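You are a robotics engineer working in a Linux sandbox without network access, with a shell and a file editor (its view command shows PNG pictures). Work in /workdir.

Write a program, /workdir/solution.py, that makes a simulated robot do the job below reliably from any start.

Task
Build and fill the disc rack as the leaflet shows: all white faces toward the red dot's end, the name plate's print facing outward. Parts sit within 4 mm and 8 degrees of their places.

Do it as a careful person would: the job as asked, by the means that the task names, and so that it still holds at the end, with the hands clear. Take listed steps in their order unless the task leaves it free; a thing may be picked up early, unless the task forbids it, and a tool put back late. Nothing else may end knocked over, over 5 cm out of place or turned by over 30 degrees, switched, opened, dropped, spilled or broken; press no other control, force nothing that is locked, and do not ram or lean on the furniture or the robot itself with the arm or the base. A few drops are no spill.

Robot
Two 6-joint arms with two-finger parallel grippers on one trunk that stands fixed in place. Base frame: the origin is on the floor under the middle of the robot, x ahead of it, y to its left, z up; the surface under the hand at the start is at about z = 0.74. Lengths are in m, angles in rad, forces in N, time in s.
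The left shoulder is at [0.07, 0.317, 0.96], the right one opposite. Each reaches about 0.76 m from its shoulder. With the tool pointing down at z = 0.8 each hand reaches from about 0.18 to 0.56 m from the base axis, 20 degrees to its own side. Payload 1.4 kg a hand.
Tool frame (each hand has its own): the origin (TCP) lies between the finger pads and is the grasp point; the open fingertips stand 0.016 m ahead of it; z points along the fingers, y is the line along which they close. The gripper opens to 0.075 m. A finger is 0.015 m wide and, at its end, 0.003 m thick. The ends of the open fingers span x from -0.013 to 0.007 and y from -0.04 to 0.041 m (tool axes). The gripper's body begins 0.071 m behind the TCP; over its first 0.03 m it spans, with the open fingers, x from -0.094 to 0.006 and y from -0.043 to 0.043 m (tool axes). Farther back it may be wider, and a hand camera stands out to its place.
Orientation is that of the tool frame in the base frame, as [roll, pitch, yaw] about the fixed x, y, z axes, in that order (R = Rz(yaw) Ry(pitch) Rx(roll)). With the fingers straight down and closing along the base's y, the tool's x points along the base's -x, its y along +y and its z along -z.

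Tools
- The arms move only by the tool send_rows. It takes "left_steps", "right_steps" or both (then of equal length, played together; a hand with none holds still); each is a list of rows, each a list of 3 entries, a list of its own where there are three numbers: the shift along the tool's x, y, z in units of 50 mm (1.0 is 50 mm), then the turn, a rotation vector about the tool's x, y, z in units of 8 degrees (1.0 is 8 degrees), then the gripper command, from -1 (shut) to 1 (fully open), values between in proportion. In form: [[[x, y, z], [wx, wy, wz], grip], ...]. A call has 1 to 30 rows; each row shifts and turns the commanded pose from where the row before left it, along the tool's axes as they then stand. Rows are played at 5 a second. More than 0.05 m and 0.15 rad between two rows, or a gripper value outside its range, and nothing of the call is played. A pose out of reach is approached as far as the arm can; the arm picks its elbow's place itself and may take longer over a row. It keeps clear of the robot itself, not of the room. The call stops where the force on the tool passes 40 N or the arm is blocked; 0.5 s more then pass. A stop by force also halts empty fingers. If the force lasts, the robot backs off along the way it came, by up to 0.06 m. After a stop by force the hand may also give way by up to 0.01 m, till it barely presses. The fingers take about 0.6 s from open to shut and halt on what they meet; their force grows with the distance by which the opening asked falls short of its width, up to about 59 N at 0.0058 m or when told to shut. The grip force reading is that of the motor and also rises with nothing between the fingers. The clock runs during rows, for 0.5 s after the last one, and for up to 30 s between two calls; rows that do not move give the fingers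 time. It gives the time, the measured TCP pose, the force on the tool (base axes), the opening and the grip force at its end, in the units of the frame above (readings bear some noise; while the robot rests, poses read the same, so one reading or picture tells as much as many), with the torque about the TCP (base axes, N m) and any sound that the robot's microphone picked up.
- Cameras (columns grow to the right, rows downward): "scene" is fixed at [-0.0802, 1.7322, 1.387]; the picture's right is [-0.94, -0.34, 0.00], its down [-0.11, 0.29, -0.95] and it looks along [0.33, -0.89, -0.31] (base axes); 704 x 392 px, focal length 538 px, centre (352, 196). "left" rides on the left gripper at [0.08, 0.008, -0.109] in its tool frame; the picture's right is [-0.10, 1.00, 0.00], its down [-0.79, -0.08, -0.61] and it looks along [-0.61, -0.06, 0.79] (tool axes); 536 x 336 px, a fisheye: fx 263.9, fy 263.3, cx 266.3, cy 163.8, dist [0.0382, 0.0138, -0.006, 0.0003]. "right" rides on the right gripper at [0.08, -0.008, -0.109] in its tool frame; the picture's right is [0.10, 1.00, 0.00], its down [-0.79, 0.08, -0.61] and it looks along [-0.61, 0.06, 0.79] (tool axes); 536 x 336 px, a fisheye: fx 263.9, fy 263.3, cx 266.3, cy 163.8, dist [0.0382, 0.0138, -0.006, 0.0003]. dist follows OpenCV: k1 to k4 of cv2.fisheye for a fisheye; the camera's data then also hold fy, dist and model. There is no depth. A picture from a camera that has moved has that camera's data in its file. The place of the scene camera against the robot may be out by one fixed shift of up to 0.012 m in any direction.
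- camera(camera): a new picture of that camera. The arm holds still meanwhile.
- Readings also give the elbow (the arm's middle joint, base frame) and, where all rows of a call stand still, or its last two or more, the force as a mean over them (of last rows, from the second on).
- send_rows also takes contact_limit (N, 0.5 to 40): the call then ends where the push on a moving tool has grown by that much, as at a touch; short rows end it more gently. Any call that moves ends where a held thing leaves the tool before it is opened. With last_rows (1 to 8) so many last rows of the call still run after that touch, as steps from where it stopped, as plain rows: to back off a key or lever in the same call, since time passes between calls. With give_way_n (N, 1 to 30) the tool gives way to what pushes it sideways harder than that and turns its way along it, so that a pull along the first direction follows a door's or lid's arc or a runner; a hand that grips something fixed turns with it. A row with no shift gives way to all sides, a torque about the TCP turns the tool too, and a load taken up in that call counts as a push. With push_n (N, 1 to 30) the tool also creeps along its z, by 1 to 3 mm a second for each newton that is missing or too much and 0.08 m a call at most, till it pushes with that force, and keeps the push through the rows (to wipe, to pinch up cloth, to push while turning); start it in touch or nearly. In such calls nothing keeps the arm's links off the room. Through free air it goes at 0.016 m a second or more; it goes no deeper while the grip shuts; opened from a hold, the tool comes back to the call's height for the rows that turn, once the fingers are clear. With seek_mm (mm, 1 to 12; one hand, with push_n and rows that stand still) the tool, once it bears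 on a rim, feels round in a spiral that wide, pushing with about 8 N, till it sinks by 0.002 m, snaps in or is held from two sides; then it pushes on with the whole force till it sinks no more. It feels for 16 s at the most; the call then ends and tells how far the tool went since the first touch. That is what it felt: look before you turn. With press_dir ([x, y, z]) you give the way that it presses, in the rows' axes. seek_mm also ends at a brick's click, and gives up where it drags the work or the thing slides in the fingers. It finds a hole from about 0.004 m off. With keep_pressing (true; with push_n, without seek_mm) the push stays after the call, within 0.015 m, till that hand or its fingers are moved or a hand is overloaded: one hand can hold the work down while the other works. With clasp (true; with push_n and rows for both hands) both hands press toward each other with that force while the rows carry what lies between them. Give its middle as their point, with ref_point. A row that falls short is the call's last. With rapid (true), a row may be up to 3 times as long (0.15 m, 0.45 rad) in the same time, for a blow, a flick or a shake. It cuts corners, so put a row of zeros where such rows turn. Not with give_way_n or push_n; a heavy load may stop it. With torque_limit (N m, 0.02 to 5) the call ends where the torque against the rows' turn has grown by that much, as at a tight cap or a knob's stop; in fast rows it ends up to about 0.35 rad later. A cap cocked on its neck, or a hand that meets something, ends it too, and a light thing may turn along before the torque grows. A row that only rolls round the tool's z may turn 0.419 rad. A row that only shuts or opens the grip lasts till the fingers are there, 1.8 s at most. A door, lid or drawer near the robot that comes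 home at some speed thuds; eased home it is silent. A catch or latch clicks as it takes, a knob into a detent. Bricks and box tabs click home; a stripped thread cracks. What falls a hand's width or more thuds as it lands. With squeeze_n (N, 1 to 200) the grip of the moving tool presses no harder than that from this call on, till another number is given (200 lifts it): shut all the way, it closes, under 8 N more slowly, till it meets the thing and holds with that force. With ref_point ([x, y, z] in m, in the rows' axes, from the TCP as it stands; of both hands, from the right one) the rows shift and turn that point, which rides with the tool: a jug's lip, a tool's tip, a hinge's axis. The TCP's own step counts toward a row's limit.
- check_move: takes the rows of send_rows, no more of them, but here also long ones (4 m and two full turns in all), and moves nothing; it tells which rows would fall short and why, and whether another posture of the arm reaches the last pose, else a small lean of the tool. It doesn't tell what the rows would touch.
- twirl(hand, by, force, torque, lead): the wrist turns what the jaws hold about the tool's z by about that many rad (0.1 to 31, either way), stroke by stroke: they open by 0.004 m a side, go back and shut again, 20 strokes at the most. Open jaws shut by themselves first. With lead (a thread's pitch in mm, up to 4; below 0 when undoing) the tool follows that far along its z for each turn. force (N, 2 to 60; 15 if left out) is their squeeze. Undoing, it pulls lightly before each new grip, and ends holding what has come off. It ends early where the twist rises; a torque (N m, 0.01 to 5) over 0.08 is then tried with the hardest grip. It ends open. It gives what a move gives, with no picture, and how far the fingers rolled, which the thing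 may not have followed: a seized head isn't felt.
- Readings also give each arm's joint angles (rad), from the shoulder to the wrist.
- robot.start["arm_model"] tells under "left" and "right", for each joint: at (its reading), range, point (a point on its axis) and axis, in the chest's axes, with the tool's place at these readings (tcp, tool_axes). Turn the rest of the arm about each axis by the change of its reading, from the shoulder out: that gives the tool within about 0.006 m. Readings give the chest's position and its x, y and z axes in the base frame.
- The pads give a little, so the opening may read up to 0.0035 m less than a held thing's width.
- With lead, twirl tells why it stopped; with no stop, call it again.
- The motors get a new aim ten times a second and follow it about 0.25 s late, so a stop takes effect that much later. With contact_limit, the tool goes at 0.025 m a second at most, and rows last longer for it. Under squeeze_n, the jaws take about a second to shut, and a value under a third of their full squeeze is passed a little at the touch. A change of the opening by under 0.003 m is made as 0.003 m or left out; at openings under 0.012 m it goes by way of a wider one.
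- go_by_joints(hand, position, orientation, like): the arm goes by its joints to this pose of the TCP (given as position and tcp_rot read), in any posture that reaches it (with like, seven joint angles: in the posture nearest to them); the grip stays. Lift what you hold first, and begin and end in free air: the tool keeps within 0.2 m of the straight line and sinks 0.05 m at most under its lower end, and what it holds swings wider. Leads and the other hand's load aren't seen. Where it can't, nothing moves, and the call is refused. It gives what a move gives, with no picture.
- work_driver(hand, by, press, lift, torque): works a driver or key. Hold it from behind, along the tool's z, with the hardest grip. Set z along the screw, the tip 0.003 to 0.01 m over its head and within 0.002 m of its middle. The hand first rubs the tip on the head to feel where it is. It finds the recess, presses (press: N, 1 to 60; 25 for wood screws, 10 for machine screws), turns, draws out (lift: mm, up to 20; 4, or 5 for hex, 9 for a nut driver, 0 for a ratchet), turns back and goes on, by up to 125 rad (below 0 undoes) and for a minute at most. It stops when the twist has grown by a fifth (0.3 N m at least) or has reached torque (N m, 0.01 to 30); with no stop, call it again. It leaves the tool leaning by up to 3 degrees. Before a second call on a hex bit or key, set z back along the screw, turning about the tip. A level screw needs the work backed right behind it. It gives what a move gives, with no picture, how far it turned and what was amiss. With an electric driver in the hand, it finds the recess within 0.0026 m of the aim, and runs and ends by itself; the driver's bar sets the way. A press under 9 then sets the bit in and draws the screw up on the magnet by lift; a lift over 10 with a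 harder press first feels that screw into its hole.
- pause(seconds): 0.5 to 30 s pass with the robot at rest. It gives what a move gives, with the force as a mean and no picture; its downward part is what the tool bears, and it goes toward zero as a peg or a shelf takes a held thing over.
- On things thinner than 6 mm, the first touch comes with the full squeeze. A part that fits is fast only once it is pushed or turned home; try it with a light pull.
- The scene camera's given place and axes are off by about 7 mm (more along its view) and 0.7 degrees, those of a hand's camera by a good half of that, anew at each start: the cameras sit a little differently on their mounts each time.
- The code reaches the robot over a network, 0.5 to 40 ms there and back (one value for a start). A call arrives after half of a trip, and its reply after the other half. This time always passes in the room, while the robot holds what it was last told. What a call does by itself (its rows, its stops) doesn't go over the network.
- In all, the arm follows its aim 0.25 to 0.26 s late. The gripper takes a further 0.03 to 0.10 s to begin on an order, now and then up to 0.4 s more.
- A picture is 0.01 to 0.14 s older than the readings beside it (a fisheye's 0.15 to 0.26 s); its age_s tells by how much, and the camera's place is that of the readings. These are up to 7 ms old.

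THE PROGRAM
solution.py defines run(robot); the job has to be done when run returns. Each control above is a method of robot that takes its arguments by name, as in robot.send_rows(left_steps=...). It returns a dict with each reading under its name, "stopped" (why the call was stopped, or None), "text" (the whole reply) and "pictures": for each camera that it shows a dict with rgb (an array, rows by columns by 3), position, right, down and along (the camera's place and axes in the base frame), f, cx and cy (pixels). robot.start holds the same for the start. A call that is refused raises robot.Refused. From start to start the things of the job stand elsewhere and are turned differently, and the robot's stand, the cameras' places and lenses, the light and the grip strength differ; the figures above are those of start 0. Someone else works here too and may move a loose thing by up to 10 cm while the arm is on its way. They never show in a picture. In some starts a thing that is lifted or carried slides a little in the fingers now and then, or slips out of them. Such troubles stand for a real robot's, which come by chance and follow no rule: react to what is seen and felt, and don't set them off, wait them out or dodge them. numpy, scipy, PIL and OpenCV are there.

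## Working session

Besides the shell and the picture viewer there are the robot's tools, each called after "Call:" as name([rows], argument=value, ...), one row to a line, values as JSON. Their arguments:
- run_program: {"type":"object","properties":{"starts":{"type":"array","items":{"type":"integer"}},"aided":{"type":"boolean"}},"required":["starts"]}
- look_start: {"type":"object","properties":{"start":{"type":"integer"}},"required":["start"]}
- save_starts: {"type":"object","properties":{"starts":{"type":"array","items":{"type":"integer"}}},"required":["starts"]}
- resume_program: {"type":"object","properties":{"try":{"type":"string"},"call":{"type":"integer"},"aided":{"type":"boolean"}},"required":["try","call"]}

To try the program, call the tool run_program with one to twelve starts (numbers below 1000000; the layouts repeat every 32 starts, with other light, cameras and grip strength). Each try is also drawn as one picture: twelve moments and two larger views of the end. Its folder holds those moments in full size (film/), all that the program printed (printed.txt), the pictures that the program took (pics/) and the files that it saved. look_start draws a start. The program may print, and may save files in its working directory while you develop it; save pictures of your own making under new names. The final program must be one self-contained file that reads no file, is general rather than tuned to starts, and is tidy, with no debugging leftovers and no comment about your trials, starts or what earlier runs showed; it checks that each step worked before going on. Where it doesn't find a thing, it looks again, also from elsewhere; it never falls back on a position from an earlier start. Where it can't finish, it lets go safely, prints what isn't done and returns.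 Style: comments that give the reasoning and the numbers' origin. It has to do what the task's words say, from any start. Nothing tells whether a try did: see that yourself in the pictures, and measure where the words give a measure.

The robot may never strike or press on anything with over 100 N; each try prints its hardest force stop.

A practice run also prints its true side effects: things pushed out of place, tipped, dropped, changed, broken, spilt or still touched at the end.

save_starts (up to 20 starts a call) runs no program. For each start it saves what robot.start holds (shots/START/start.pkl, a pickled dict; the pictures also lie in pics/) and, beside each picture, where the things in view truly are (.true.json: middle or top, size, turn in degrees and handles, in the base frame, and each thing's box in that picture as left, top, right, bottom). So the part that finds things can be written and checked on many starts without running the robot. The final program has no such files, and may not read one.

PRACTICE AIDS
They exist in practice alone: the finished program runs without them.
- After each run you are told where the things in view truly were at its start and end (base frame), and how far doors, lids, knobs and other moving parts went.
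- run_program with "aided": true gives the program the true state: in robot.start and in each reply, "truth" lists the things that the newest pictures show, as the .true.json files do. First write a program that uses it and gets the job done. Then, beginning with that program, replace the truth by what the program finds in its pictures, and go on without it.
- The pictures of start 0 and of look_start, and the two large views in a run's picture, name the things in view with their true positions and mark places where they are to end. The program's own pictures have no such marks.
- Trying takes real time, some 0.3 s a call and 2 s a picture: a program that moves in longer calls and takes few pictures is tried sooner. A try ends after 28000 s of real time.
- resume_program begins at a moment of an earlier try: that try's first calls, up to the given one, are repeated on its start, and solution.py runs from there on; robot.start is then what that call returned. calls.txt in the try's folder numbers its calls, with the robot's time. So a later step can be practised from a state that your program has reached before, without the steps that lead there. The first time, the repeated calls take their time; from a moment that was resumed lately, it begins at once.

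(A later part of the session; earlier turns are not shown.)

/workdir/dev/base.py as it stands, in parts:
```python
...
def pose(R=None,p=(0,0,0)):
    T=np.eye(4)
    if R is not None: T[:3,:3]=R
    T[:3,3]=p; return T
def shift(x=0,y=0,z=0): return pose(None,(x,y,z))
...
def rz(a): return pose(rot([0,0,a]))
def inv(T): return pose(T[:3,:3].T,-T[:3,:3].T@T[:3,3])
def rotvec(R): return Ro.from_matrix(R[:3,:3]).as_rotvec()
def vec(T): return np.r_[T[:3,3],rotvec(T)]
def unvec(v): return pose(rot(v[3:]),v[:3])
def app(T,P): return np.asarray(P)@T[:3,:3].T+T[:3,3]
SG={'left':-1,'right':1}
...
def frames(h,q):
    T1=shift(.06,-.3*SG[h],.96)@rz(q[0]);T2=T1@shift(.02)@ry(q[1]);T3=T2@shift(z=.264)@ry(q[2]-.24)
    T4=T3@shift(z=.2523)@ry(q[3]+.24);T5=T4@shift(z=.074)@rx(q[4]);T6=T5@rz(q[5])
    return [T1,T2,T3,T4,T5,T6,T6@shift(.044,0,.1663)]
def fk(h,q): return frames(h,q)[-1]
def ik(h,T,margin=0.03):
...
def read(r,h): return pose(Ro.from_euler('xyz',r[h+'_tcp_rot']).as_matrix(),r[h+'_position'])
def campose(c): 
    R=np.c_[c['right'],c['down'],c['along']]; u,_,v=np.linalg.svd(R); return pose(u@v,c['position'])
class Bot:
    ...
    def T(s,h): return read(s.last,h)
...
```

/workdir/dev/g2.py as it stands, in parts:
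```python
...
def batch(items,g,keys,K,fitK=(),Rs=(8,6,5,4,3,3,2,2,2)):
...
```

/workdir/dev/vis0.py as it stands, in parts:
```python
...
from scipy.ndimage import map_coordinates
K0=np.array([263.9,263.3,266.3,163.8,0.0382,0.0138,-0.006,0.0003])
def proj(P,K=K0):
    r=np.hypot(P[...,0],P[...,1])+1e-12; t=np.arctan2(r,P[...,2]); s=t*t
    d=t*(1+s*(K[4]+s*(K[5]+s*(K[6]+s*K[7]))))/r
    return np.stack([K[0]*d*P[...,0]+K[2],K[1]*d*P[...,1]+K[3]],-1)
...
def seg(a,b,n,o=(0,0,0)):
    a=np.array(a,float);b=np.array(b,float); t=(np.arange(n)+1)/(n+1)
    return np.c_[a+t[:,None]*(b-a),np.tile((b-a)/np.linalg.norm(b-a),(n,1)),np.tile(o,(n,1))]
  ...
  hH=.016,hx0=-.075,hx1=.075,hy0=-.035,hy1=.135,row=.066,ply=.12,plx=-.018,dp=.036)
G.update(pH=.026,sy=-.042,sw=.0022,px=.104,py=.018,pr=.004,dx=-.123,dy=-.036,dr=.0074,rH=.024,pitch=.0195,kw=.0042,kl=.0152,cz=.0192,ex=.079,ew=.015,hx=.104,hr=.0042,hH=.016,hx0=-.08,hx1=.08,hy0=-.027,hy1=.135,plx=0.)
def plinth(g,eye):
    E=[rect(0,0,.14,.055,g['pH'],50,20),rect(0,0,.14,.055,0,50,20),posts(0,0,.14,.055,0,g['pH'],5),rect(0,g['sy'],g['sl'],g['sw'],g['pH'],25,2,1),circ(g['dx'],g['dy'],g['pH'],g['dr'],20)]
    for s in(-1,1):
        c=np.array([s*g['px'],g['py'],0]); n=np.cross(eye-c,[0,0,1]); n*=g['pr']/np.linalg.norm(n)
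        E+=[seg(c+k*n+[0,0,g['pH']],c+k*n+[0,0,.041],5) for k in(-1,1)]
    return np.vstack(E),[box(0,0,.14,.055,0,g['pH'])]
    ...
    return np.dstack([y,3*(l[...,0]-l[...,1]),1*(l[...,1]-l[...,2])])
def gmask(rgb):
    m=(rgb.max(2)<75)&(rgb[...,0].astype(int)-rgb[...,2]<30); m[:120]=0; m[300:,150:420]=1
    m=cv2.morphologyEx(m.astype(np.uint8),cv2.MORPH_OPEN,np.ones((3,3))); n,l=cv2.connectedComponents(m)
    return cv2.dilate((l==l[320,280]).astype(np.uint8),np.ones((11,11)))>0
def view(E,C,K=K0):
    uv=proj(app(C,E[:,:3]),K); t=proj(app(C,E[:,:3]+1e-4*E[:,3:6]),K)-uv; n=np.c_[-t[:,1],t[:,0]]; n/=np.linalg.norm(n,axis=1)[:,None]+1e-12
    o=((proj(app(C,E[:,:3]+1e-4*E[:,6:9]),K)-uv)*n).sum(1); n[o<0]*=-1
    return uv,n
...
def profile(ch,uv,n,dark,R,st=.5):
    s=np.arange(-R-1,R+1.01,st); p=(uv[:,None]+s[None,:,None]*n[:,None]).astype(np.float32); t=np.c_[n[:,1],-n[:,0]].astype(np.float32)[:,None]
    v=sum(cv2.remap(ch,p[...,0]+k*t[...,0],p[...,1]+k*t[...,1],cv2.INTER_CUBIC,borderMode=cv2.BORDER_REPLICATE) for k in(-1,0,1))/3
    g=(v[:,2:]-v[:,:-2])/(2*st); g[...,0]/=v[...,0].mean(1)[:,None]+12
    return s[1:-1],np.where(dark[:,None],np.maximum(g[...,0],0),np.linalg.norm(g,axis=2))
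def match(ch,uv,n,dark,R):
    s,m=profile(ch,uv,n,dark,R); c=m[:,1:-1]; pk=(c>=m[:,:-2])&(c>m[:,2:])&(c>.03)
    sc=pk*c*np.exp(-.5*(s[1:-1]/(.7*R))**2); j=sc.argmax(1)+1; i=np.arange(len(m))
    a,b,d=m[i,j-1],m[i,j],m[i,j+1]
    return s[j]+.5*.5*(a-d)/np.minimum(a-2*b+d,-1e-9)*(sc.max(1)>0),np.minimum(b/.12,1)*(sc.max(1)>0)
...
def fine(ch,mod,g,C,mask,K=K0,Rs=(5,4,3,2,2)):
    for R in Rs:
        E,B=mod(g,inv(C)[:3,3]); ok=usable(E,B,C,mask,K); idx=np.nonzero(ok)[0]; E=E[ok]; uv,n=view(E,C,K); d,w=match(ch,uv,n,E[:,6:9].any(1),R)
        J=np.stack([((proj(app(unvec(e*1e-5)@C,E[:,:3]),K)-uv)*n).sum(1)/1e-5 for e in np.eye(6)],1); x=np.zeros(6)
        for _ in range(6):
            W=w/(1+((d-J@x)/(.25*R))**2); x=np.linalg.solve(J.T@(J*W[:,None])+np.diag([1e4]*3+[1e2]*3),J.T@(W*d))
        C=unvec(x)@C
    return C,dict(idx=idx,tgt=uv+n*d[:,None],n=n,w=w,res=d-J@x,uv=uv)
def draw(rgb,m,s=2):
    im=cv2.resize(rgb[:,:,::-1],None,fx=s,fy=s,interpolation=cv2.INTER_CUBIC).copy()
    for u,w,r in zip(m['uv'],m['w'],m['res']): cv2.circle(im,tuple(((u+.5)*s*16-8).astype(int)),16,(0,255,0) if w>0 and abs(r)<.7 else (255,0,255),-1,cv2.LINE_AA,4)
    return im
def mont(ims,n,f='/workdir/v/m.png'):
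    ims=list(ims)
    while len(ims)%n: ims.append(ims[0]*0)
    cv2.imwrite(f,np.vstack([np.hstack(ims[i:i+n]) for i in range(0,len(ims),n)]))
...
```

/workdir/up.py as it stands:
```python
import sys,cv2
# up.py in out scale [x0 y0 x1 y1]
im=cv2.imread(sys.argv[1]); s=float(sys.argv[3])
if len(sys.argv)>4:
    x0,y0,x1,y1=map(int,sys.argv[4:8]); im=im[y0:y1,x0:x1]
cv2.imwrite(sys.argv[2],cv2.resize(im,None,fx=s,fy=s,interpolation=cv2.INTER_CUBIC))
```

View /workdir/v/m.png

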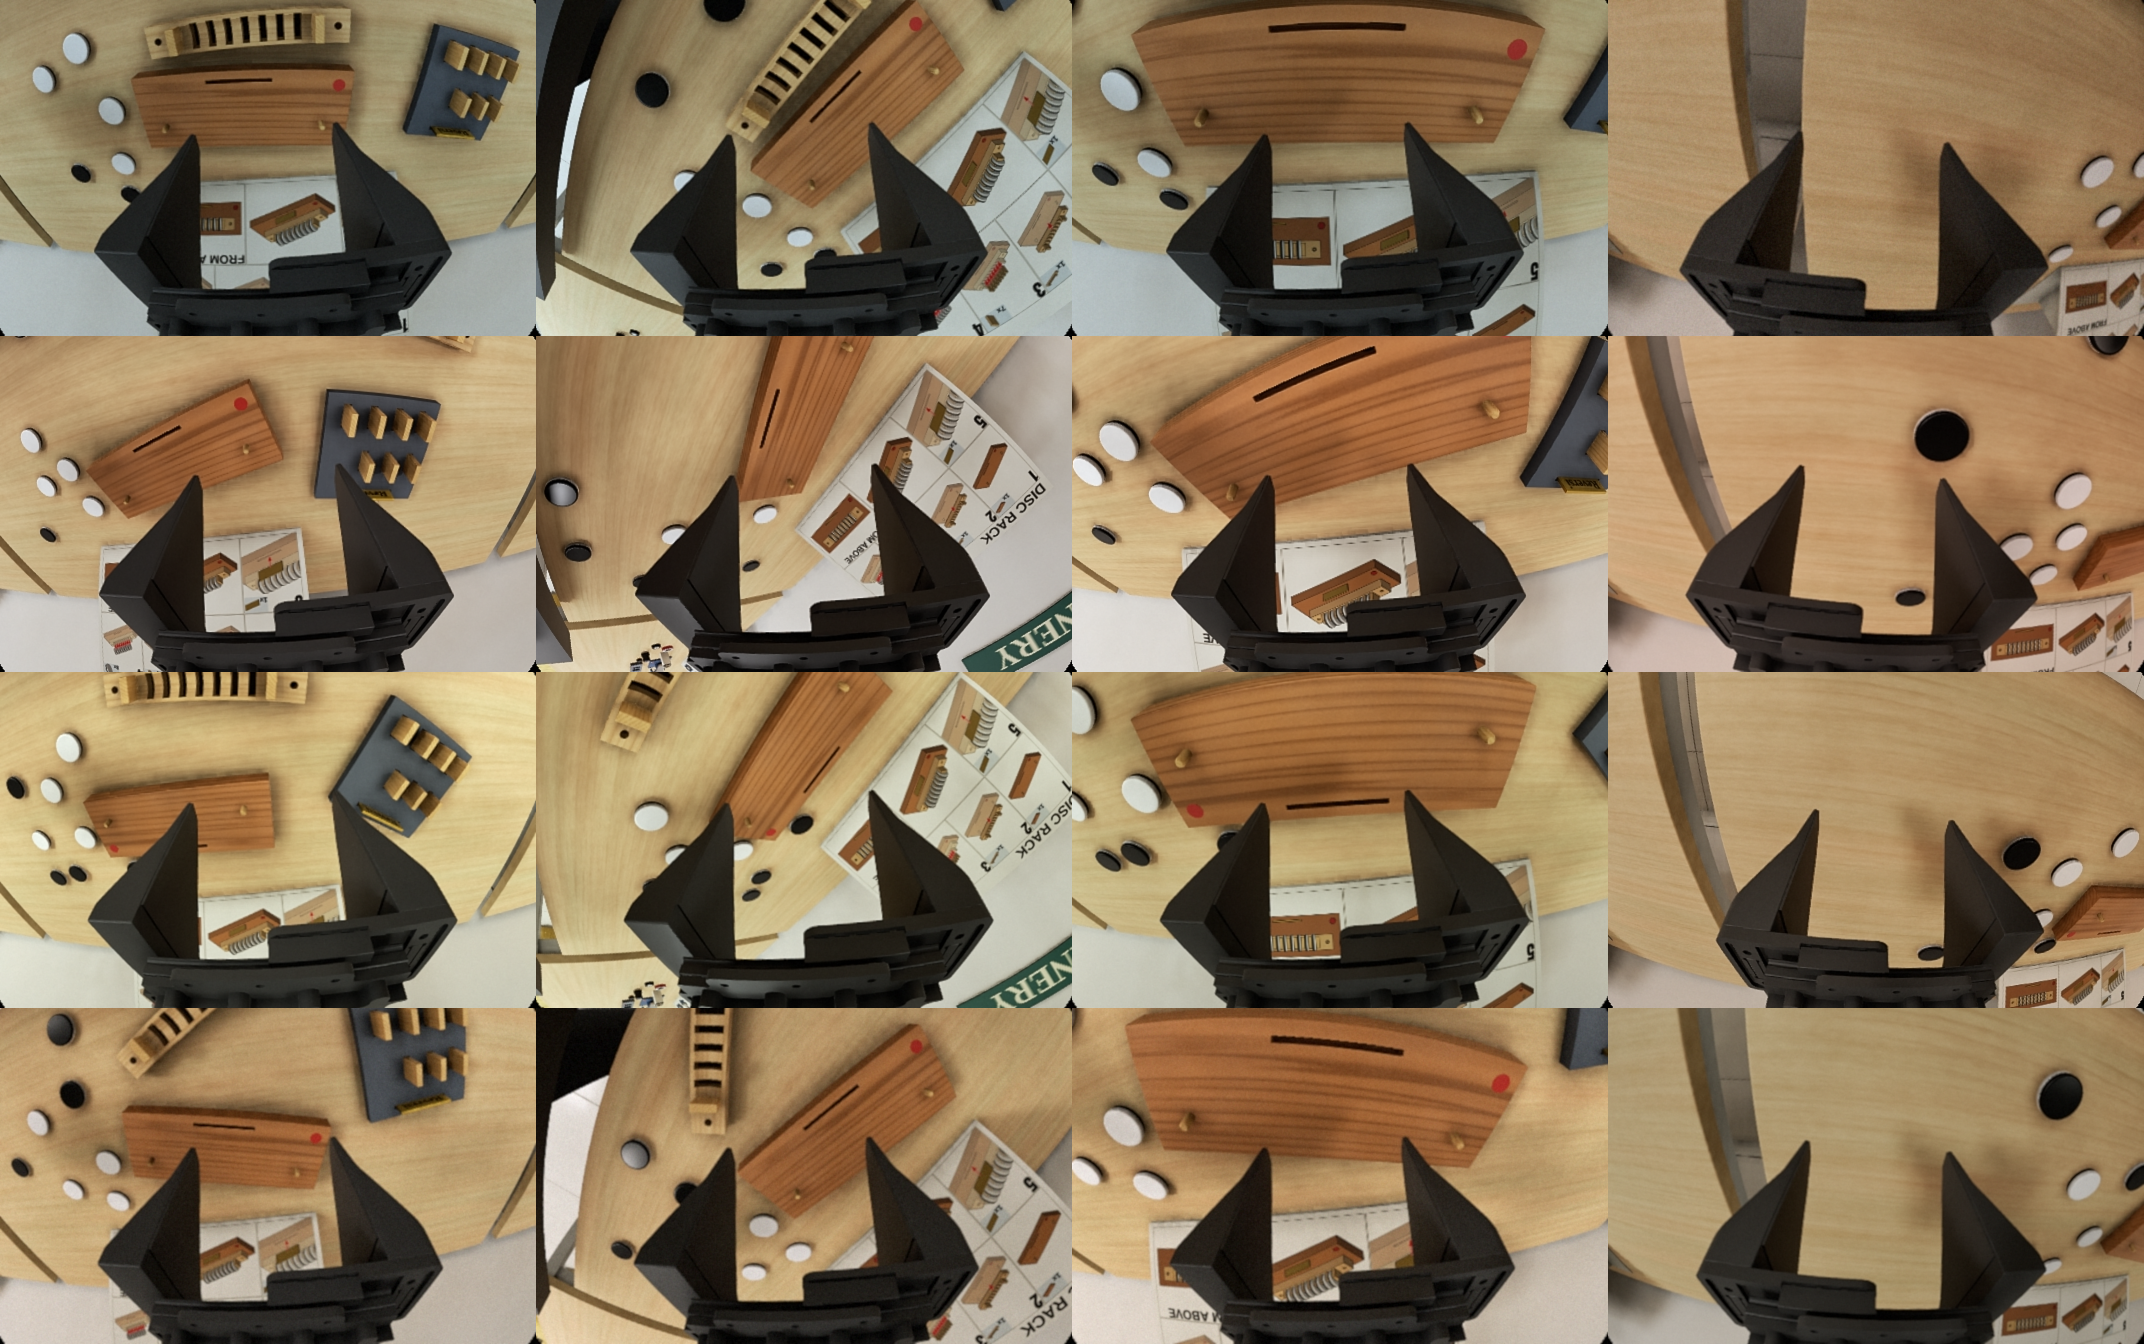

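```bash
cd /workdir/dev; export OMP_NUM_THREADS=1 OPENBLAS_NUM_THREADS=1; python3 - <<'E'
s=open('vis0.py').read()
s=s.replace("266.3,163.8,","265.8,163.3,").replace("pH=.026,sy","pH=.024,sy").replace("hy0=-.027","hy0=-.029")
s=s.replace("def gmask","def lin(rgb,gam=2.2): return cv2.GaussianBlur((rgb.astype(np.float32)/255)**gam,(0,0),.6)\nMIX=np.float32([[.35,2.5,0],[.45,-2.5,.8],[.2,0,-.8]])/2.2\ndef gmask")
s=s.replace("g=(v[:,2:]-v[:,:-2])/(2*st); g[...,0]/=v[...,0].mean(1)[:,None]+12","g=((v[:,2:]-v[:,:-2])/(2*st)/(v.mean(1)[:,None]+.01))@MIX")
s=s.replace("c+k*n+[0,0,.041]","c+k*n+[0,0,.038]")
open('vis0.py','w').write(s)
E
cat > g4.py <<'E'
from g2 import *
for s in sys.argv[1:]:
    L=pickle.load(open(f'../runs/006_start{s}/log.pkl','rb')); items,K=pickle.load(open(f'g3_{s}.pkl','rb'))
    for it in items: it['ch']=lin(L[it['i']]['pic']['rgb'])
    g=dict(G);batch([it for it in items if it['i']<19],g,[k for k in g if k not in('row','dp','ply','plx','cR')],K0,(),(3,3,2,2,2))
    for it in items: it['C'],it['m']=fine(it['ch'],it['mod'],g,it['C'],it['mask'],K0,(3,2,2)); it['E']=it['mod'](g,inv(it['C'])[:3,3])[0][it['m']['idx']]; del it['ch']
    pickle.dump(items,open(f'g4_{s}.pkl','wb'))
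E
python3 g4.py 2 17 & python3 g4.py 21 16; wait
cat > g5.py <<'E'
from vis0 import *
from scipy.optimize import least_squares
for s in (2,17,21,16):
    L=pickle.load(open(f'../runs/006_start{s}/log.pkl','rb')); items=[it for it in pickle.load(open(f'g4_{s}.pkl','rb')) if it['mod'] is plinth]
    M=inv(read(L[0]['read'],'left'))@campose(L[0]['pic'])
    Q=np.array([ik('left',campose(L[it['i']]['pic'])@inv(M),-.1) for it in items])
    Ws=[]
    for it in items:
        m=it['m'];uv=proj(app(it['C'],it['E'][:,:3])); J=np.stack([((proj(app(unvec(e*1e-5)@it['C'],it['E'][:,:3]))-uv)*m['n']).sum(1)/1e-5 for e in np.eye(6)],1)
        Ws.append(np.linalg.cholesky(np.linalg.inv(np.linalg.inv(J.T@(J*m['w'][:,None]))+np.diag([3e-4**2]*3+[.002**2]*3))).T)
    def grav(q):
        F=frames('left',q); ms=[(1.4,app(F[1],[0,0,.13]),1),(1.0,app(F[2],[0,0,.13]),2),(.45,app(F[3],[0,0,.05]),3),(.9,app(F[5],[0,0,.06]),5)]
        return np.array([sum(np.cross(p-F[j][:3,3],[0,0,-9.8*m])@F[j][:3,[2,1,1,1,0,2][j]] for m,p,k in ms if k>=j) for j in range(6)])
    TA=np.array([grav(q) for q in Q]); SN=np.sign(np.diff(Q,axis=0,prepend=Q[:1]))
    def res(x,use,raw=False,idx=range(19)):
        r=[]
        for k in idx:
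            it=items[k];q=Q[k]+x[:6]+use[0]*x[16:22]*TA[k]+use[1]*x[22:28]*SN[k]+use[2]*x[28:34]*(Q[k]-Q[0])
            C=inv(fk('left',q)@M@unvec(x[6:12]))@it['T']@shift(*x[12:15])@rz(x[15]); e=vec(C@inv(it['C'])); r.append(e if raw else Ws[k]@e)
        if raw: return np.array(r)*([1e3]*3+[1/D]*3)
        return np.r_[np.concatenate(r),x/np.r_[[.04]*6,[.003]*3,[.005]*3,.0005,.0005,.0003,.005,[.02]*6,[.01]*6,[.03]*6]]
    print('==',s)
    for use in((0,0,0),(1,0,0),(1,1,0),(1,1,1)):
        o=least_squares(res,np.zeros(34),args=(use,),loss='soft_l1');x=o.x; print(use,round(o.cost,1),res(x,use,1).std(0).round(2))
        if use[1]: print('  off',(x[:6]/D).round(2),'mount',(x[6:9]*1e3).round(1),(x[9:12]/D).round(2),'\n  comp',(x[16:22]/D).round(2),'back',(x[22:28]/D).round(2),'gain',x[28:34].round(3))
    if s==2:
        for k in range(18,42):
            W=items[k]['T']@inv(items[k]['C'])@inv(M);W0=campose(L[k]['pic'])@inv(M); print(k,(Q[k]-Q[k-1]).round(3),((W[:3,3]-W0[:3,3])*1e3).round(2),(rotvec(W@inv(W0))/D).round(2))
E
python3 g5.py
```

```text
{'pH': (25.89, 0.08), 'sy': (-42.09, 0.03), 'sl': (40.91, 0.07), 'sw': (2.6, 0.02), 'px': (104.59, 0.1), 'py': (18.32, 0.14), 'pr': (3.51, 0.05), 'dx': (-122.28, 0.07), 'dy': (-36.12, 0.06), 'dr': (8.11, 0.04), 'rH': (24.77, 0.19), 'pitch': (19.62, 0.02), 'kw': (4.52, 0.02), 'kl': (15.72, 0.03), 'cz': (19.33, 0.11), 'ex': (79.58, 0.09), 'et': (4.59, 0.03), 'ew': (14.79, 0.04), 'hx': (104.45, 0.1), 'hr': (4.58, 0.05), 'hH': (16.0, 5.0), 'hx0': (-80.0, 5.0), 'hx1': (80.0, 5.0), 'hy0': (-29.0, 5.0), 'hy1': (135.0, 5.0)} [263.9    263.3    265.8    163.3      0.0382   0.0138  -0.006    0.0003] []
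{'pH': (25.62, 0.08), 'sy': (-42.03, 0.03), 'sl': (40.91, 0.07), 'sw': (2.56, 0.02), 'px': (104.2, 0.08), 'py': (17.5, 0.11), 'pr': (3.55, 0.05), 'dx': (-122.19, 0.08), 'dy': (-36.07, 0.07), 'dr': (8.06, 0.04), 'rH': (24.7, 0.48), 'pitch': (19.45, 0.22), 'kw': (4.95, 0.26), 'kl': (16.12, 0.22), 'cz': (19.75, 0.37), 'ex': (78.36, 0.63), 'et': (2.13, 0.5), 'ew': (16.35, 0.24), 'hx': (104.37, 0.64), 'hr': (4.36, 0.31), 'hH': (9.89, 0.56), 'hx0': (-86.94, 0.72), 'hx1': (80.52, 0.19), 'hy0': (-30.31, 0.13), 'hy1': (141.0, 0.65)} [263.9    263.3    265.8    163.3      0.0382   0.0138  -0.006    0.0003] []
{'pH': (25.54, 0.08), 'sy': (-41.67, 0.04), 'sl': (41.03, 0.09), 'sw': (2.84, 0.03), 'px': (104.32, 0.08), 'py': (18.07, 0.09), 'pr': (3.67, 0.04), 'dx': (-122.31, 0.07), 'dy': (-36.27, 0.07), 'dr': (8.07, 0.04), 'rH': (24.54, 0.2), 'pitch': (19.58, 0.02), 'kw': (4.47, 0.02), 'kl': (15.77, 0.04), 'cz': (18.99, 0.11), 'ex': (79.37, 0.09), 'et': (4.7, 0.04), 'ew': (14.93, 0.05), 'hx': (104.31, 0.12), 'hr': (4.56, 0.06), 'hH': (16.81, 0.81), 'hx0': (-79.04, 1.01), 'hx1': (79.96, 0.22), 'hy0': (-29.86, 0.24), 'hy1': (135.18, 0.27)} [263.9    263.3    265.8    163.3      0.0382   0.0138  -0.006    0.0003] []
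{'pH': (26.08, 0.08), 'sy': (-42.03, 0.03), 'sl': (40.84, 0.07), 'sw': (2.6, 0.02), 'px': (104.28, 0.1), 'py': (18.02, 0.14), 'pr': (3.39, 0.04), 'dx': (-122.39, 0.07), 'dy': (-36.11, 0.06), 'dr': (8.04, 0.04), 'rH': (24.6, 0.22), 'pitch': (19.6, 0.02), 'kw': (4.48, 0.02), 'kl': (15.74, 0.04), 'cz': (19.18, 0.12), 'ex': (79.52, 0.1), 'et': (4.67, 0.04), 'ew': (14.84, 0.05), 'hx': (104.44, 0.12), 'hr': (4.5, 0.06), 'hH': (1.3, 0.57), 'hx0': (-93.77, 0.68), 'hx1': (80.35, 0.2), 'hy0': (-32.16, 0.23), 'hy1': (143.04, 0.43)} [263.9    263.3    265.8    163.3      0.0382   0.0138  -0.006    0.0003] []
== 2
(0, 0, 0) 52.2 [3.52 3.38 0.56 0.62 0.65 0.39]
(1, 0, 0) 51.3 [3.53 3.4  0.57 0.63 0.65 0.39]
(1, 1, 0) 48.0 [3.59 3.4  0.54 0.63 0.67 0.36]
  off [ 0.19 -0.83  0.8  -2.14  0.3  -1.07] mount [1.1 2.4 3.1] [-0.04  0.06  0.  ] 
  comp [ 0.    0.04  0.1   0.17  0.33 -0.  ] back [-0.01 -0.04  0.    0.01 -0.01 -0.1 ] gain [0. 0. 0. 0. 0. 0.]
(1, 1, 1) 41.2 [3.56 3.39 0.45 0.62 0.67 0.36]
  off [ 0.22 -0.08  1.53 -2.24  0.28 -1.08] mount [1.3 2.2 3.6] [ 0.01  0.02 -0.03] 
  comp [ 0.   -0.15  0.1   0.62  0.14  0.  ] back [-0.06 -0.06 -0.02 -0.01 -0.02 -0.06] gain [ 0.014  0.031 -0.     0.005  0.    -0.001]
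18 [ 0.001  0.062  0.109 -0.173 -0.     0.002] [ 3.18  0.33 -2.14] [-0.71 -1.25  1.33]
19 [ 0.002  0.002  0.002 -0.004 -0.     0.002] [ 3.19 -0.6  -2.  ] [-0.7  -1.35  1.26]
20 [-0.001 -0.001 -0.001  0.001 -0.    -0.   ] [ 3.08 -0.14 -2.44] [-0.7  -1.27  1.3 ]
21 [-0.002 -0.002  0.     0.002  0.    -0.   ] [ 3.48  0.54 -2.76] [-0.64 -1.25  1.39]
22 [ 0.001 -0.004 -0.009  0.013 -0.    -0.   ] [ 3.26 -0.09 -2.84] [-0.61 -1.17  1.3 ]
23 [-0.001  0.002  0.007 -0.008  0.     0.   ] [ 3.42  0.3  -2.25] [-0.69 -1.29  1.36]
24 [ 0.004 -0.     0.    -0.001 -0.     0.002] [ 3.08 -1.19 -2.42] [-0.66 -1.28  1.13]
25 [ 0.004 -0.001  0.003 -0.001  0.     0.004] [ 2.87 -1.23 -2.59] [-0.64 -1.28  1.12]
26 [ 0.009 -0.002  0.01  -0.004 -0.     0.01 ] [ 3.04 -1.26 -2.77] [-0.63 -1.23  1.15]
27 [-0.004  0.001 -0.003  0.     0.    -0.001] [ 3.16  0.24 -2.7 ] [-0.62 -1.26  1.32]
28 [-0.003  0.    -0.002  0.001 -0.    -0.   ] [ 3.23  0.94 -2.75] [-0.61 -1.28  1.4 ]
29 [-0.01  -0.    -0.005 -0.    -0.    -0.008] [ 3.58  0.79 -2.48] [-0.68 -1.27  1.35]
30 [ 0.001  0.005 -0.01   0.002  0.     0.   ] [ 3.45  0.14 -2.13] [-0.64 -1.39  1.31]
31 [-0.     0.006 -0.01   0.003 -0.    -0.   ] [ 3.39  0.28 -2.34] [-0.69 -1.38  1.3 ]
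32 [ 0.001  0.016 -0.029  0.012  0.    -0.   ] [ 3.14 -0.03 -2.11] [-0.72 -1.4   1.23]
33 [-0.    -0.002  0.008 -0.    -0.     0.   ] [ 3.22 -0.22 -2.58] [-0.69 -1.34  1.25]
34 [-0.002 -0.003  0.011 -0.001  0.    -0.001] [ 3.47  0.55 -2.98] [-0.62 -1.21  1.33]
35 [ 0.001 -0.015  0.025 -0.01  -0.     0.   ] [ 3.25  0.31 -2.88] [-0.64 -1.23  1.31]
36 [-0.002 -0.002  0.003 -0.001  0.     0.006] [ 3.46  0.71 -3.07] [-0.62 -1.23  1.43]
37 [-0.003  0.001 -0.002  0.     0.     0.012] [ 3.27  0.8  -2.91] [-0.63 -1.23  1.44]
38 [ 0.    -0.001  0.002 -0.001 -0.002 -0.004] [ 3.51  0.65 -2.82] [-0.66 -1.17  1.35]
39 [ 0.003  0.002 -0.01   0.005  0.001 -0.015] [ 3.12 -0.35 -2.57] [-0.64 -1.24  1.17]
40 [ 0.    -0.     0.001 -0.    -0.001 -0.012] [ 3.24 -0.73 -2.58] [-0.61 -1.25  1.16]
41 [ 0.002 -0.076 -0.157  0.234  0.001  0.006] [ 3.43 -0.59 -3.19] [-0.69 -1.21  1.31]
== 17
(0, 0, 0) 50.9 [2.41 1.73 0.99 0.25 0.45 0.28]
(1, 0, 0) 48.2 [2.41 1.79 0.97 0.27 0.44 0.28]
(1, 1, 0) 46.6 [2.38 1.76 0.96 0.27 0.44 0.28]
  off [-0.28 -0.47  0.36 -1.72 -0.18  2.87] mount [-0.4 -1.8  3.9] [-0.1   0.03  0.07] 
  comp [0.   0.03 0.08 0.33 0.79 0.  ] back [-0.02 -0.05 -0.01  0.01 -0.02 -0.03] gain [0. 0. 0. 0. 0. 0.]
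(1, 1, 1) 43.4 [2.47 1.76 0.95 0.28 0.47 0.27]
  off [-0.33 -0.39  1.36 -1.87 -0.21  2.82] mount [-0.3 -1.8  4.1] [-0.06  0.01  0.05] 
  comp [ 0.   -0.03 -0.03  0.83 -0.02  0.  ] back [-0.03 -0.05 -0.01 -0.   -0.03 -0.01] gain [ 0.005  0.008 -0.001  0.005 -0.007 -0.001]
== 21
(0, 0, 0) 52.0 [2.51 2.05 0.73 0.37 0.55 0.27]
(1, 0, 0) 42.4 [2.38 2.05 0.66 0.34 0.49 0.21]
(1, 1, 0) 35.7 [2.4  2.02 0.63 0.33 0.48 0.18]
  off [ 0.05  0.14 -0.04  0.26  0.21  0.42] mount [1.4 4.1 7.9] [0.47 0.11 0.06] 
  comp [ 0.    0.03 -0.02  0.76  0.59 -0.  ] back [-0.05 -0.06 -0.01 -0.   -0.   -0.07] gain [0. 0. 0. 0. 0. 0.]
(1, 1, 1) 35.2 [2.36 2.02 0.65 0.34 0.48 0.18]
  off [ 0.06 -0.38  0.18  0.32  0.21  0.41] mount [1.4 4.  8. ] [0.46 0.12 0.07] 
  comp [ 0.    0.09 -0.08  0.85  0.04 -0.  ] back [-0.05 -0.06 -0.01 -0.   -0.   -0.07] gain [ 0.001 -0.007  0.001  0.002 -0.005  0.   ]
== 16
(0, 0, 0) 60.3 [1.41 2.33 1.56 0.36 0.25 0.14]
(1, 0, 0) 52.5 [1.37 2.25 1.58 0.35 0.23 0.15]
(1, 1, 0) 45.2 [1.29 2.27 1.59 0.35 0.26 0.13]
  off [-0.72  0.63 -0.22  0.15 -1.77  1.18] mount [ 2.6 -1.7  1. ] [-0.22  0.08  0.03] 
  comp [-0.   -0.02  0.    0.5  -0.26  0.  ] back [-0.   -0.05  0.04  0.06 -0.05 -0.11] gain [0. 0. 0. 0. 0. 0.]
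(1, 1, 1) 44.7 [1.3  2.24 1.58 0.35 0.26 0.13]
  off [-0.73  0.44  0.11  0.19 -1.77  1.18] mount [ 2.6 -1.5  0.7] [-0.24  0.09  0.04] 
  comp [-0.    0.02 -0.08  0.77  0.    0.  ] back [ 0.   -0.05  0.03  0.05 -0.06 -0.11] gain [-0.001 -0.003  0.002  0.006  0.003 -0.   ]
```

```bash
cd /workdir/dev; export OMP_NUM_THREADS=1 OPENBLAS_NUM_THREADS=1; cat > f1.py <<'E'
from vis0 import *
# silhouettes in (phi about tool y, tan psi)
for s,h in ((2,'right'),(16,'right'),(17,'left')):
    L=pickle.load(open(f'../runs/006_start{s}/log.pkl','rb')); es=[e for e in L if e['cam']==h and (e['tag']=='free' or e['tag'][0]=='g')][:4]
    M=inv(read(es[0]['read'],h))@campose(es[0]['pic']); print(s,h,M[:3,3])
    tp=np.arange(-1.1,1.1,.001)
    for phi in list(np.arange(30,36,.5))+list(range(36,64,2)):
        d=np.c_[-np.sin(phi*D)+0*tp,tp,np.cos(phi*D)+0*tp]; uv=proj(d@M[:3,:3]); rows=[];ws=[]
        for e in es:
            v=map_coordinates(lin(e['pic']['rgb'])[...,0],uv.T[::-1],order=1)<.2; j=np.nonzero(np.diff(v.astype(int)))[0]
            if len(j)==4: rows.append(tp[j]);ws.append(e['read'][h+'_opening']/2)
        if len(rows)<3: continue
        rows=np.array(rows);ws=np.array(ws);o=[]
        for a,b in((0,3),(1,2)):
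            k,c=np.polyfit(ws,(rows[:,b]-rows[:,a])/2,1); rho=1/k; o+=[M[0,3]-rho*np.sin(phi*D),c*rho,M[2,3]+rho*np.cos(phi*D),M[1,3]+rho*(rows[:,a]+rows[:,b]).mean()/2]
        print(phi,(np.array(o)*1e3).round(1))
E
python3 f1.py; cd ..; python3 up.py shots/15/pics/000_scene.png v/a.png 4 400 0 704 260
```

```text
2 right [ 0.08   -0.0074 -0.1095]
54 [  9.   23.2 -57.9   0.2 -55.1   5.9 -11.3   2.5]
60 [  3.7  29.  -65.4   1.8 -77.7   8.6 -18.5   3.8]
16 right [ 0.0797 -0.0077 -0.1097]
17 left [ 0.0803  0.0085 -0.1103]
```

View /workdir/v/a.png

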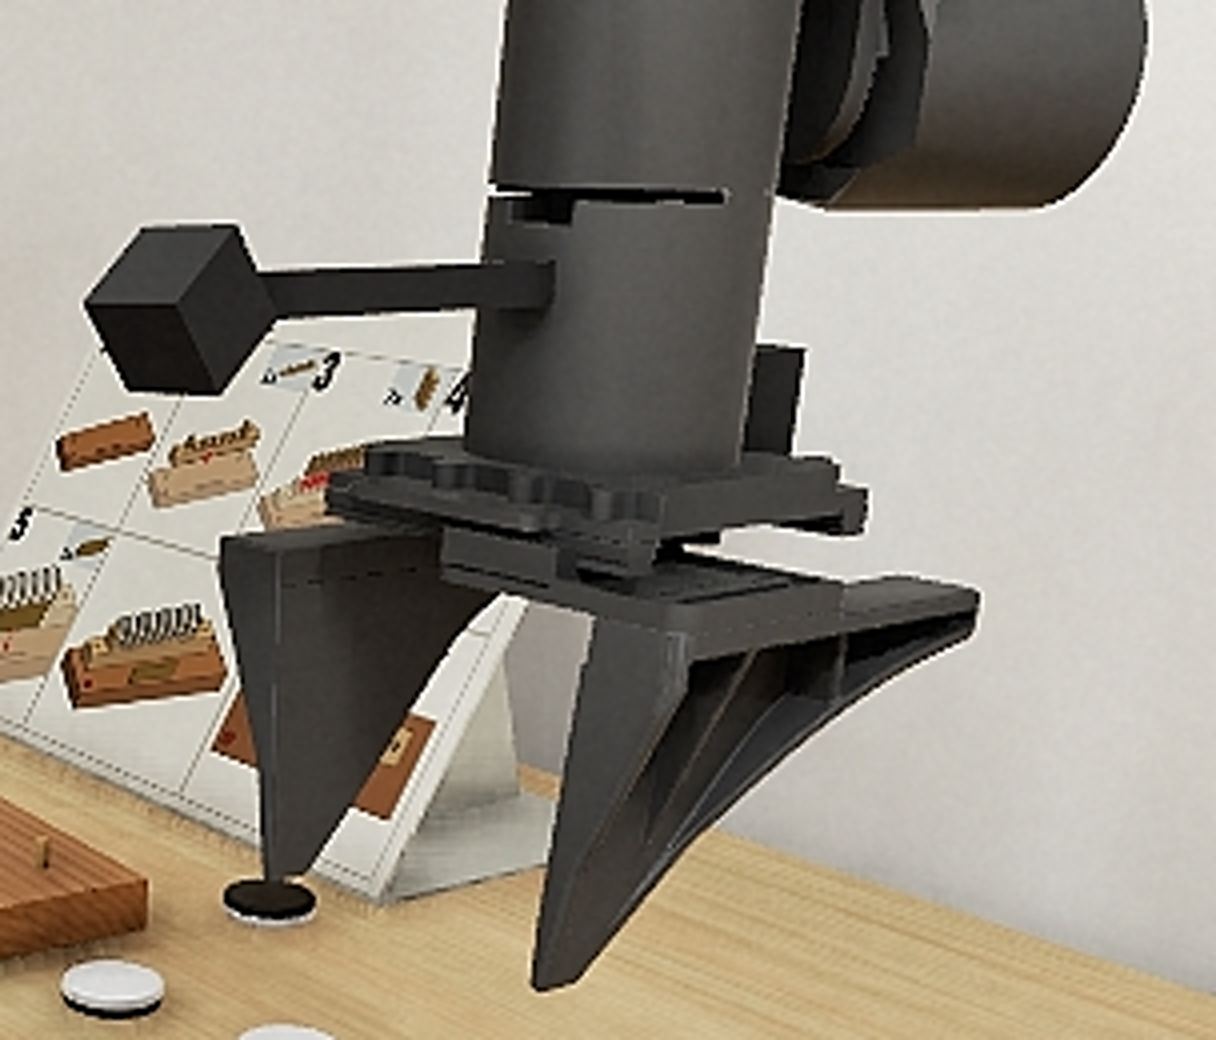

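```bash
cd /workdir/dev; export OMP_NUM_THREADS=1 OPENBLAS_NUM_THREADS=1; cat > f2.py <<'E'
from vis0 import *
def nominal(h):
    s=SG[h]; r=np.array([.0983*s,.9952,-.001*s]);a=np.array([-.6093,.0606*s,.7906]); u,_,v=np.linalg.svd(np.c_[r,np.cross(a,r),a]); return pose(u@v,[.08,-.0078*s,-.1097])
PO=np.array([31,32.5,34,36,38,41,44,47,50,52,54,57,59.5]);PI=np.array([31.6,33.5,36,40,45,50,55])
def P(phi,rho,y): return np.stack([.08-rho*np.sin(phi*D),y+0*rho,-.1097+rho*np.cos(phi*D)],-1)
x0=np.r_[.006,0,0, np.interp(PO,[31,54,60],[.003,.024,.029]), .15,0,0, 0*PI, 30.6, 57,.08,.038,63.7,.08]
def parts(x):
    u=(PO-31)/30; xo=x[0]+x[1]*u+x[2]*u*u; O=P(PO,(.08-xo)/np.sin(PO*D),x[3:16]); u=(PI-31)/30
    I=P(PI,x[16]+x[17]*u+x[18]*u*u,x[19:26]); return O,I,P(x[26],np.array(np.linalg.norm((O[0]-[.08,0,-.1097])[[0,2]])+.001),0),P(x[27],x[28],0),P(x[30],x[31],0)
def model(x,w,h):
    O,I,T,B,Y=parts(x);E=[]
    for s in(-1,1):
        f=lambda p:(p+[0,w/2,0])*[1,s,1]
        E+=[seg(f(a),f(b),4,(0,s,0)) for a,b in zip(O,O[1:])]+[seg(f(a),f(b),6,(0,-s,0)) for a,b in zip(I,I[1:])]+[seg(f(T+[0,.0005,0]),f(T+[0,.002,0]),3,(0,0,1))]
    s=SG[h]; e=-w/2+x[29]
    E+=[seg(B+[0,s*(-w/2+.006),0],B+[0,s*min(e-.005,w/2-.003),0],10,(0,0,1)),seg(Y+[0,s*(e+.002),0],Y+[0,s*(e+.011),0],6,(0,0,1)),seg(B+[0,s*e,-.002],B+[0,s*e,-.008],5,(0,s,0))]
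    return np.vstack(E)
if __name__=='__main__':
    sets=[]
    for s in (2,17,21,16):
        L=pickle.load(open(f'../runs/006_start{s}/log.pkl','rb'))
        for h in SG: sets.append((s,h,[(e['pic']['rgb'],e['read'][h+'_opening']) for e in L if e['cam']==h and (e['tag']=='free' or e['tag'][0]=='g')][:4]))
    for s in range(22):
        d=pickle.load(open(f'../shots/{s}/start.pkl','rb'))
        for h in SG: sets.append((s,h,[(d['pictures'][h]['rgb'],d[h+'_opening'])]))
    x=x0.copy();n=len(x);Ms=np.zeros((len(sets),6)); chs=[[lin(r) for r,w in S[2]] for S in sets]
    cam=lambda h,m:inv(shift(*m[:3])@nominal(h)@unvec(np.r_[0,0,0,m[3:]]))
    sc=np.ones(n)*1e-5; sc[[26,27,30]]=1e-3
    for R in(16,14,12,10,8,6,5,4,3,3,2,2,2):
        H=np.zeros((n+6*len(sets),)*2);b=np.zeros(len(H));dr=[]
        for k,(s,h,pics) in enumerate(sets):
            for ch,(rgb,w) in zip(chs[k],pics):
                E=model(x,w,h);C=cam(h,Ms[k]);uv,nn=view(E,C);d,ww=match(ch,uv,nn,np.ones(len(E),bool),R)
                if w<.07: ww[-11:-5]=0
                if w<.05: ww[-21:]=0
                f=lambda x,m:((proj(app(cam(h,m),(E if x is None else model(x,w,h))[:,:3]))-uv)*nn).sum(1)
                J=np.stack([f(x+e*sc,Ms[k])/sc[j] for j,e in enumerate(np.eye(n))]+[f(None,Ms[k]+e*1e-5)/1e-5 for e in np.eye(6)],1)
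                W=ww/(1+(d/(.3*R))**2);ix=np.r_[:n,n+6*k:n+6*k+6];H[np.ix_(ix,ix)]+=J.T@(J*W[:,None]);b[ix]+=J.T@(W*d); dr.append((rgb,dict(uv=uv,w=ww,res=d)))
        pr=np.r_[(1/(sc*3e3))**2,np.tile([1/.003**2]*3+[1/.005**2]*3,len(sets))]; st=np.linalg.solve(H+np.diag(pr),b-pr*np.r_[x-x0,Ms.ravel()]); x+=st[:n];Ms+=st[n:].reshape(-1,6)
    for p in parts(x): print((p*1e3).round(2).tolist())
    print(x[29]); U=[1e3]*3+[1/D]*3
    for k in range(8): print(sets[k][:2],(Ms[k]*U).round(2),(Ms[8+2*sets[k][0]+k%2]*U).round(2),nominal(sets[k][1])[:3,:3].T@Ms[k][:3]*1e3)
    print((Ms*U).mean(0),(Ms*U).std(0)); print(np.sqrt(np.diag(np.linalg.inv((H+np.diag(pr))[n:n+6,n:n+6])))*U*.5)
    pickle.dump((x,Ms),open('f2.pkl','wb')); mont([draw(*dr[i],2)[220:,150:950] for i in(0,2,4,7)],2)
E
time python3 f2.py
```

```text
[[7.51, 3.57, 10.94], [7.37, 4.84, 4.31], [7.25, 6.08, -1.85], [7.15, 7.35, -9.43], [7.09, 9.88, -16.38], [7.11, 13.98, -25.85], [7.25, 17.32, -34.36], [7.5, 20.37, -42.1], [7.88, 22.77, -49.18], [8.19, 23.73, -53.6], [8.56, 24.1, -57.8], [9.21, 22.65, -63.73], [9.85, 22.05, -68.38]]
[[1.51, 0.57, 17.88], [-2.32, -0.32, 14.67], [-7.23, -0.24, 10.37], [-14.8, -0.06, 3.28], [-23.78, 0.53, -5.92], [-32.27, 1.11, -15.49], [-40.29, 1.53, -25.47]]
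[8.91, 0.0, 12.93]
[5.65, 0.0, -62.26]
[-1.34, 0.0, -69.34]
0.034951993447361315
(2, 'left') [-3.29  0.98  2.77  0.19  0.01 -0.11] [-2.86  1.26  2.87 -0.06 -0.08 -0.12] [1.3055 0.8172 4.1414]
(2, 'right') [-2.14  1.25  9.31  0.29 -0.29  0.31] [-1.83  0.6   9.44  0.07 -0.08  0.24] [ 1.0308 -3.921   8.7367]
(17, 'left') [-0.43 -0.68  4.23  0.07  0.12 -0.12] [-0.1   0.14  4.27 -0.09 -0.16 -0.03] [-0.63   -2.1974  3.6517]
(17, 'right') [ 0.48  1.37  3.96  0.35 -0.07 -0.44] [ 1.05  0.89  4.06  0.07  0.08 -0.44] [ 1.4125 -2.6997  2.9186]
(21, 'left') [-6.97  0.88  3.17  0.57  0.13  0.03] [-6.43  1.2   3.34  0.25  0.04  0.04] [1.5601 3.4812 6.6985]
(21, 'right') [ 6.13 -7.48  0.56  0.48  0.35  0.47] [ 6.4  -7.71  0.67  0.32  0.4   0.42] [-6.8377 -5.7404 -3.7463]
(16, 'left') [ 1.09  1.47  2.57  0.01  0.31 -0.37] [ 1.34  2.    2.59 -0.12  0.13 -0.32] [ 1.3635 -2.5426  1.2829]
(16, 'right') [ 1.22 -2.59  5.23  0.16  0.    0.39] [ 1.5  -2.9   5.28  0.01  0.08  0.34] [-2.4667 -4.3655  3.234 ]
[ 1.1678 -0.283   0.9017  0.0178  0.0025  0.0199] [3.8839 2.8214 3.9318 0.1816 0.2499 0.2332]
[0.0688 0.0848 0.0635 0.0443 0.0348 0.0309]
real	0m37.999s
user	0m37.885s
sys	0m0.092s
```

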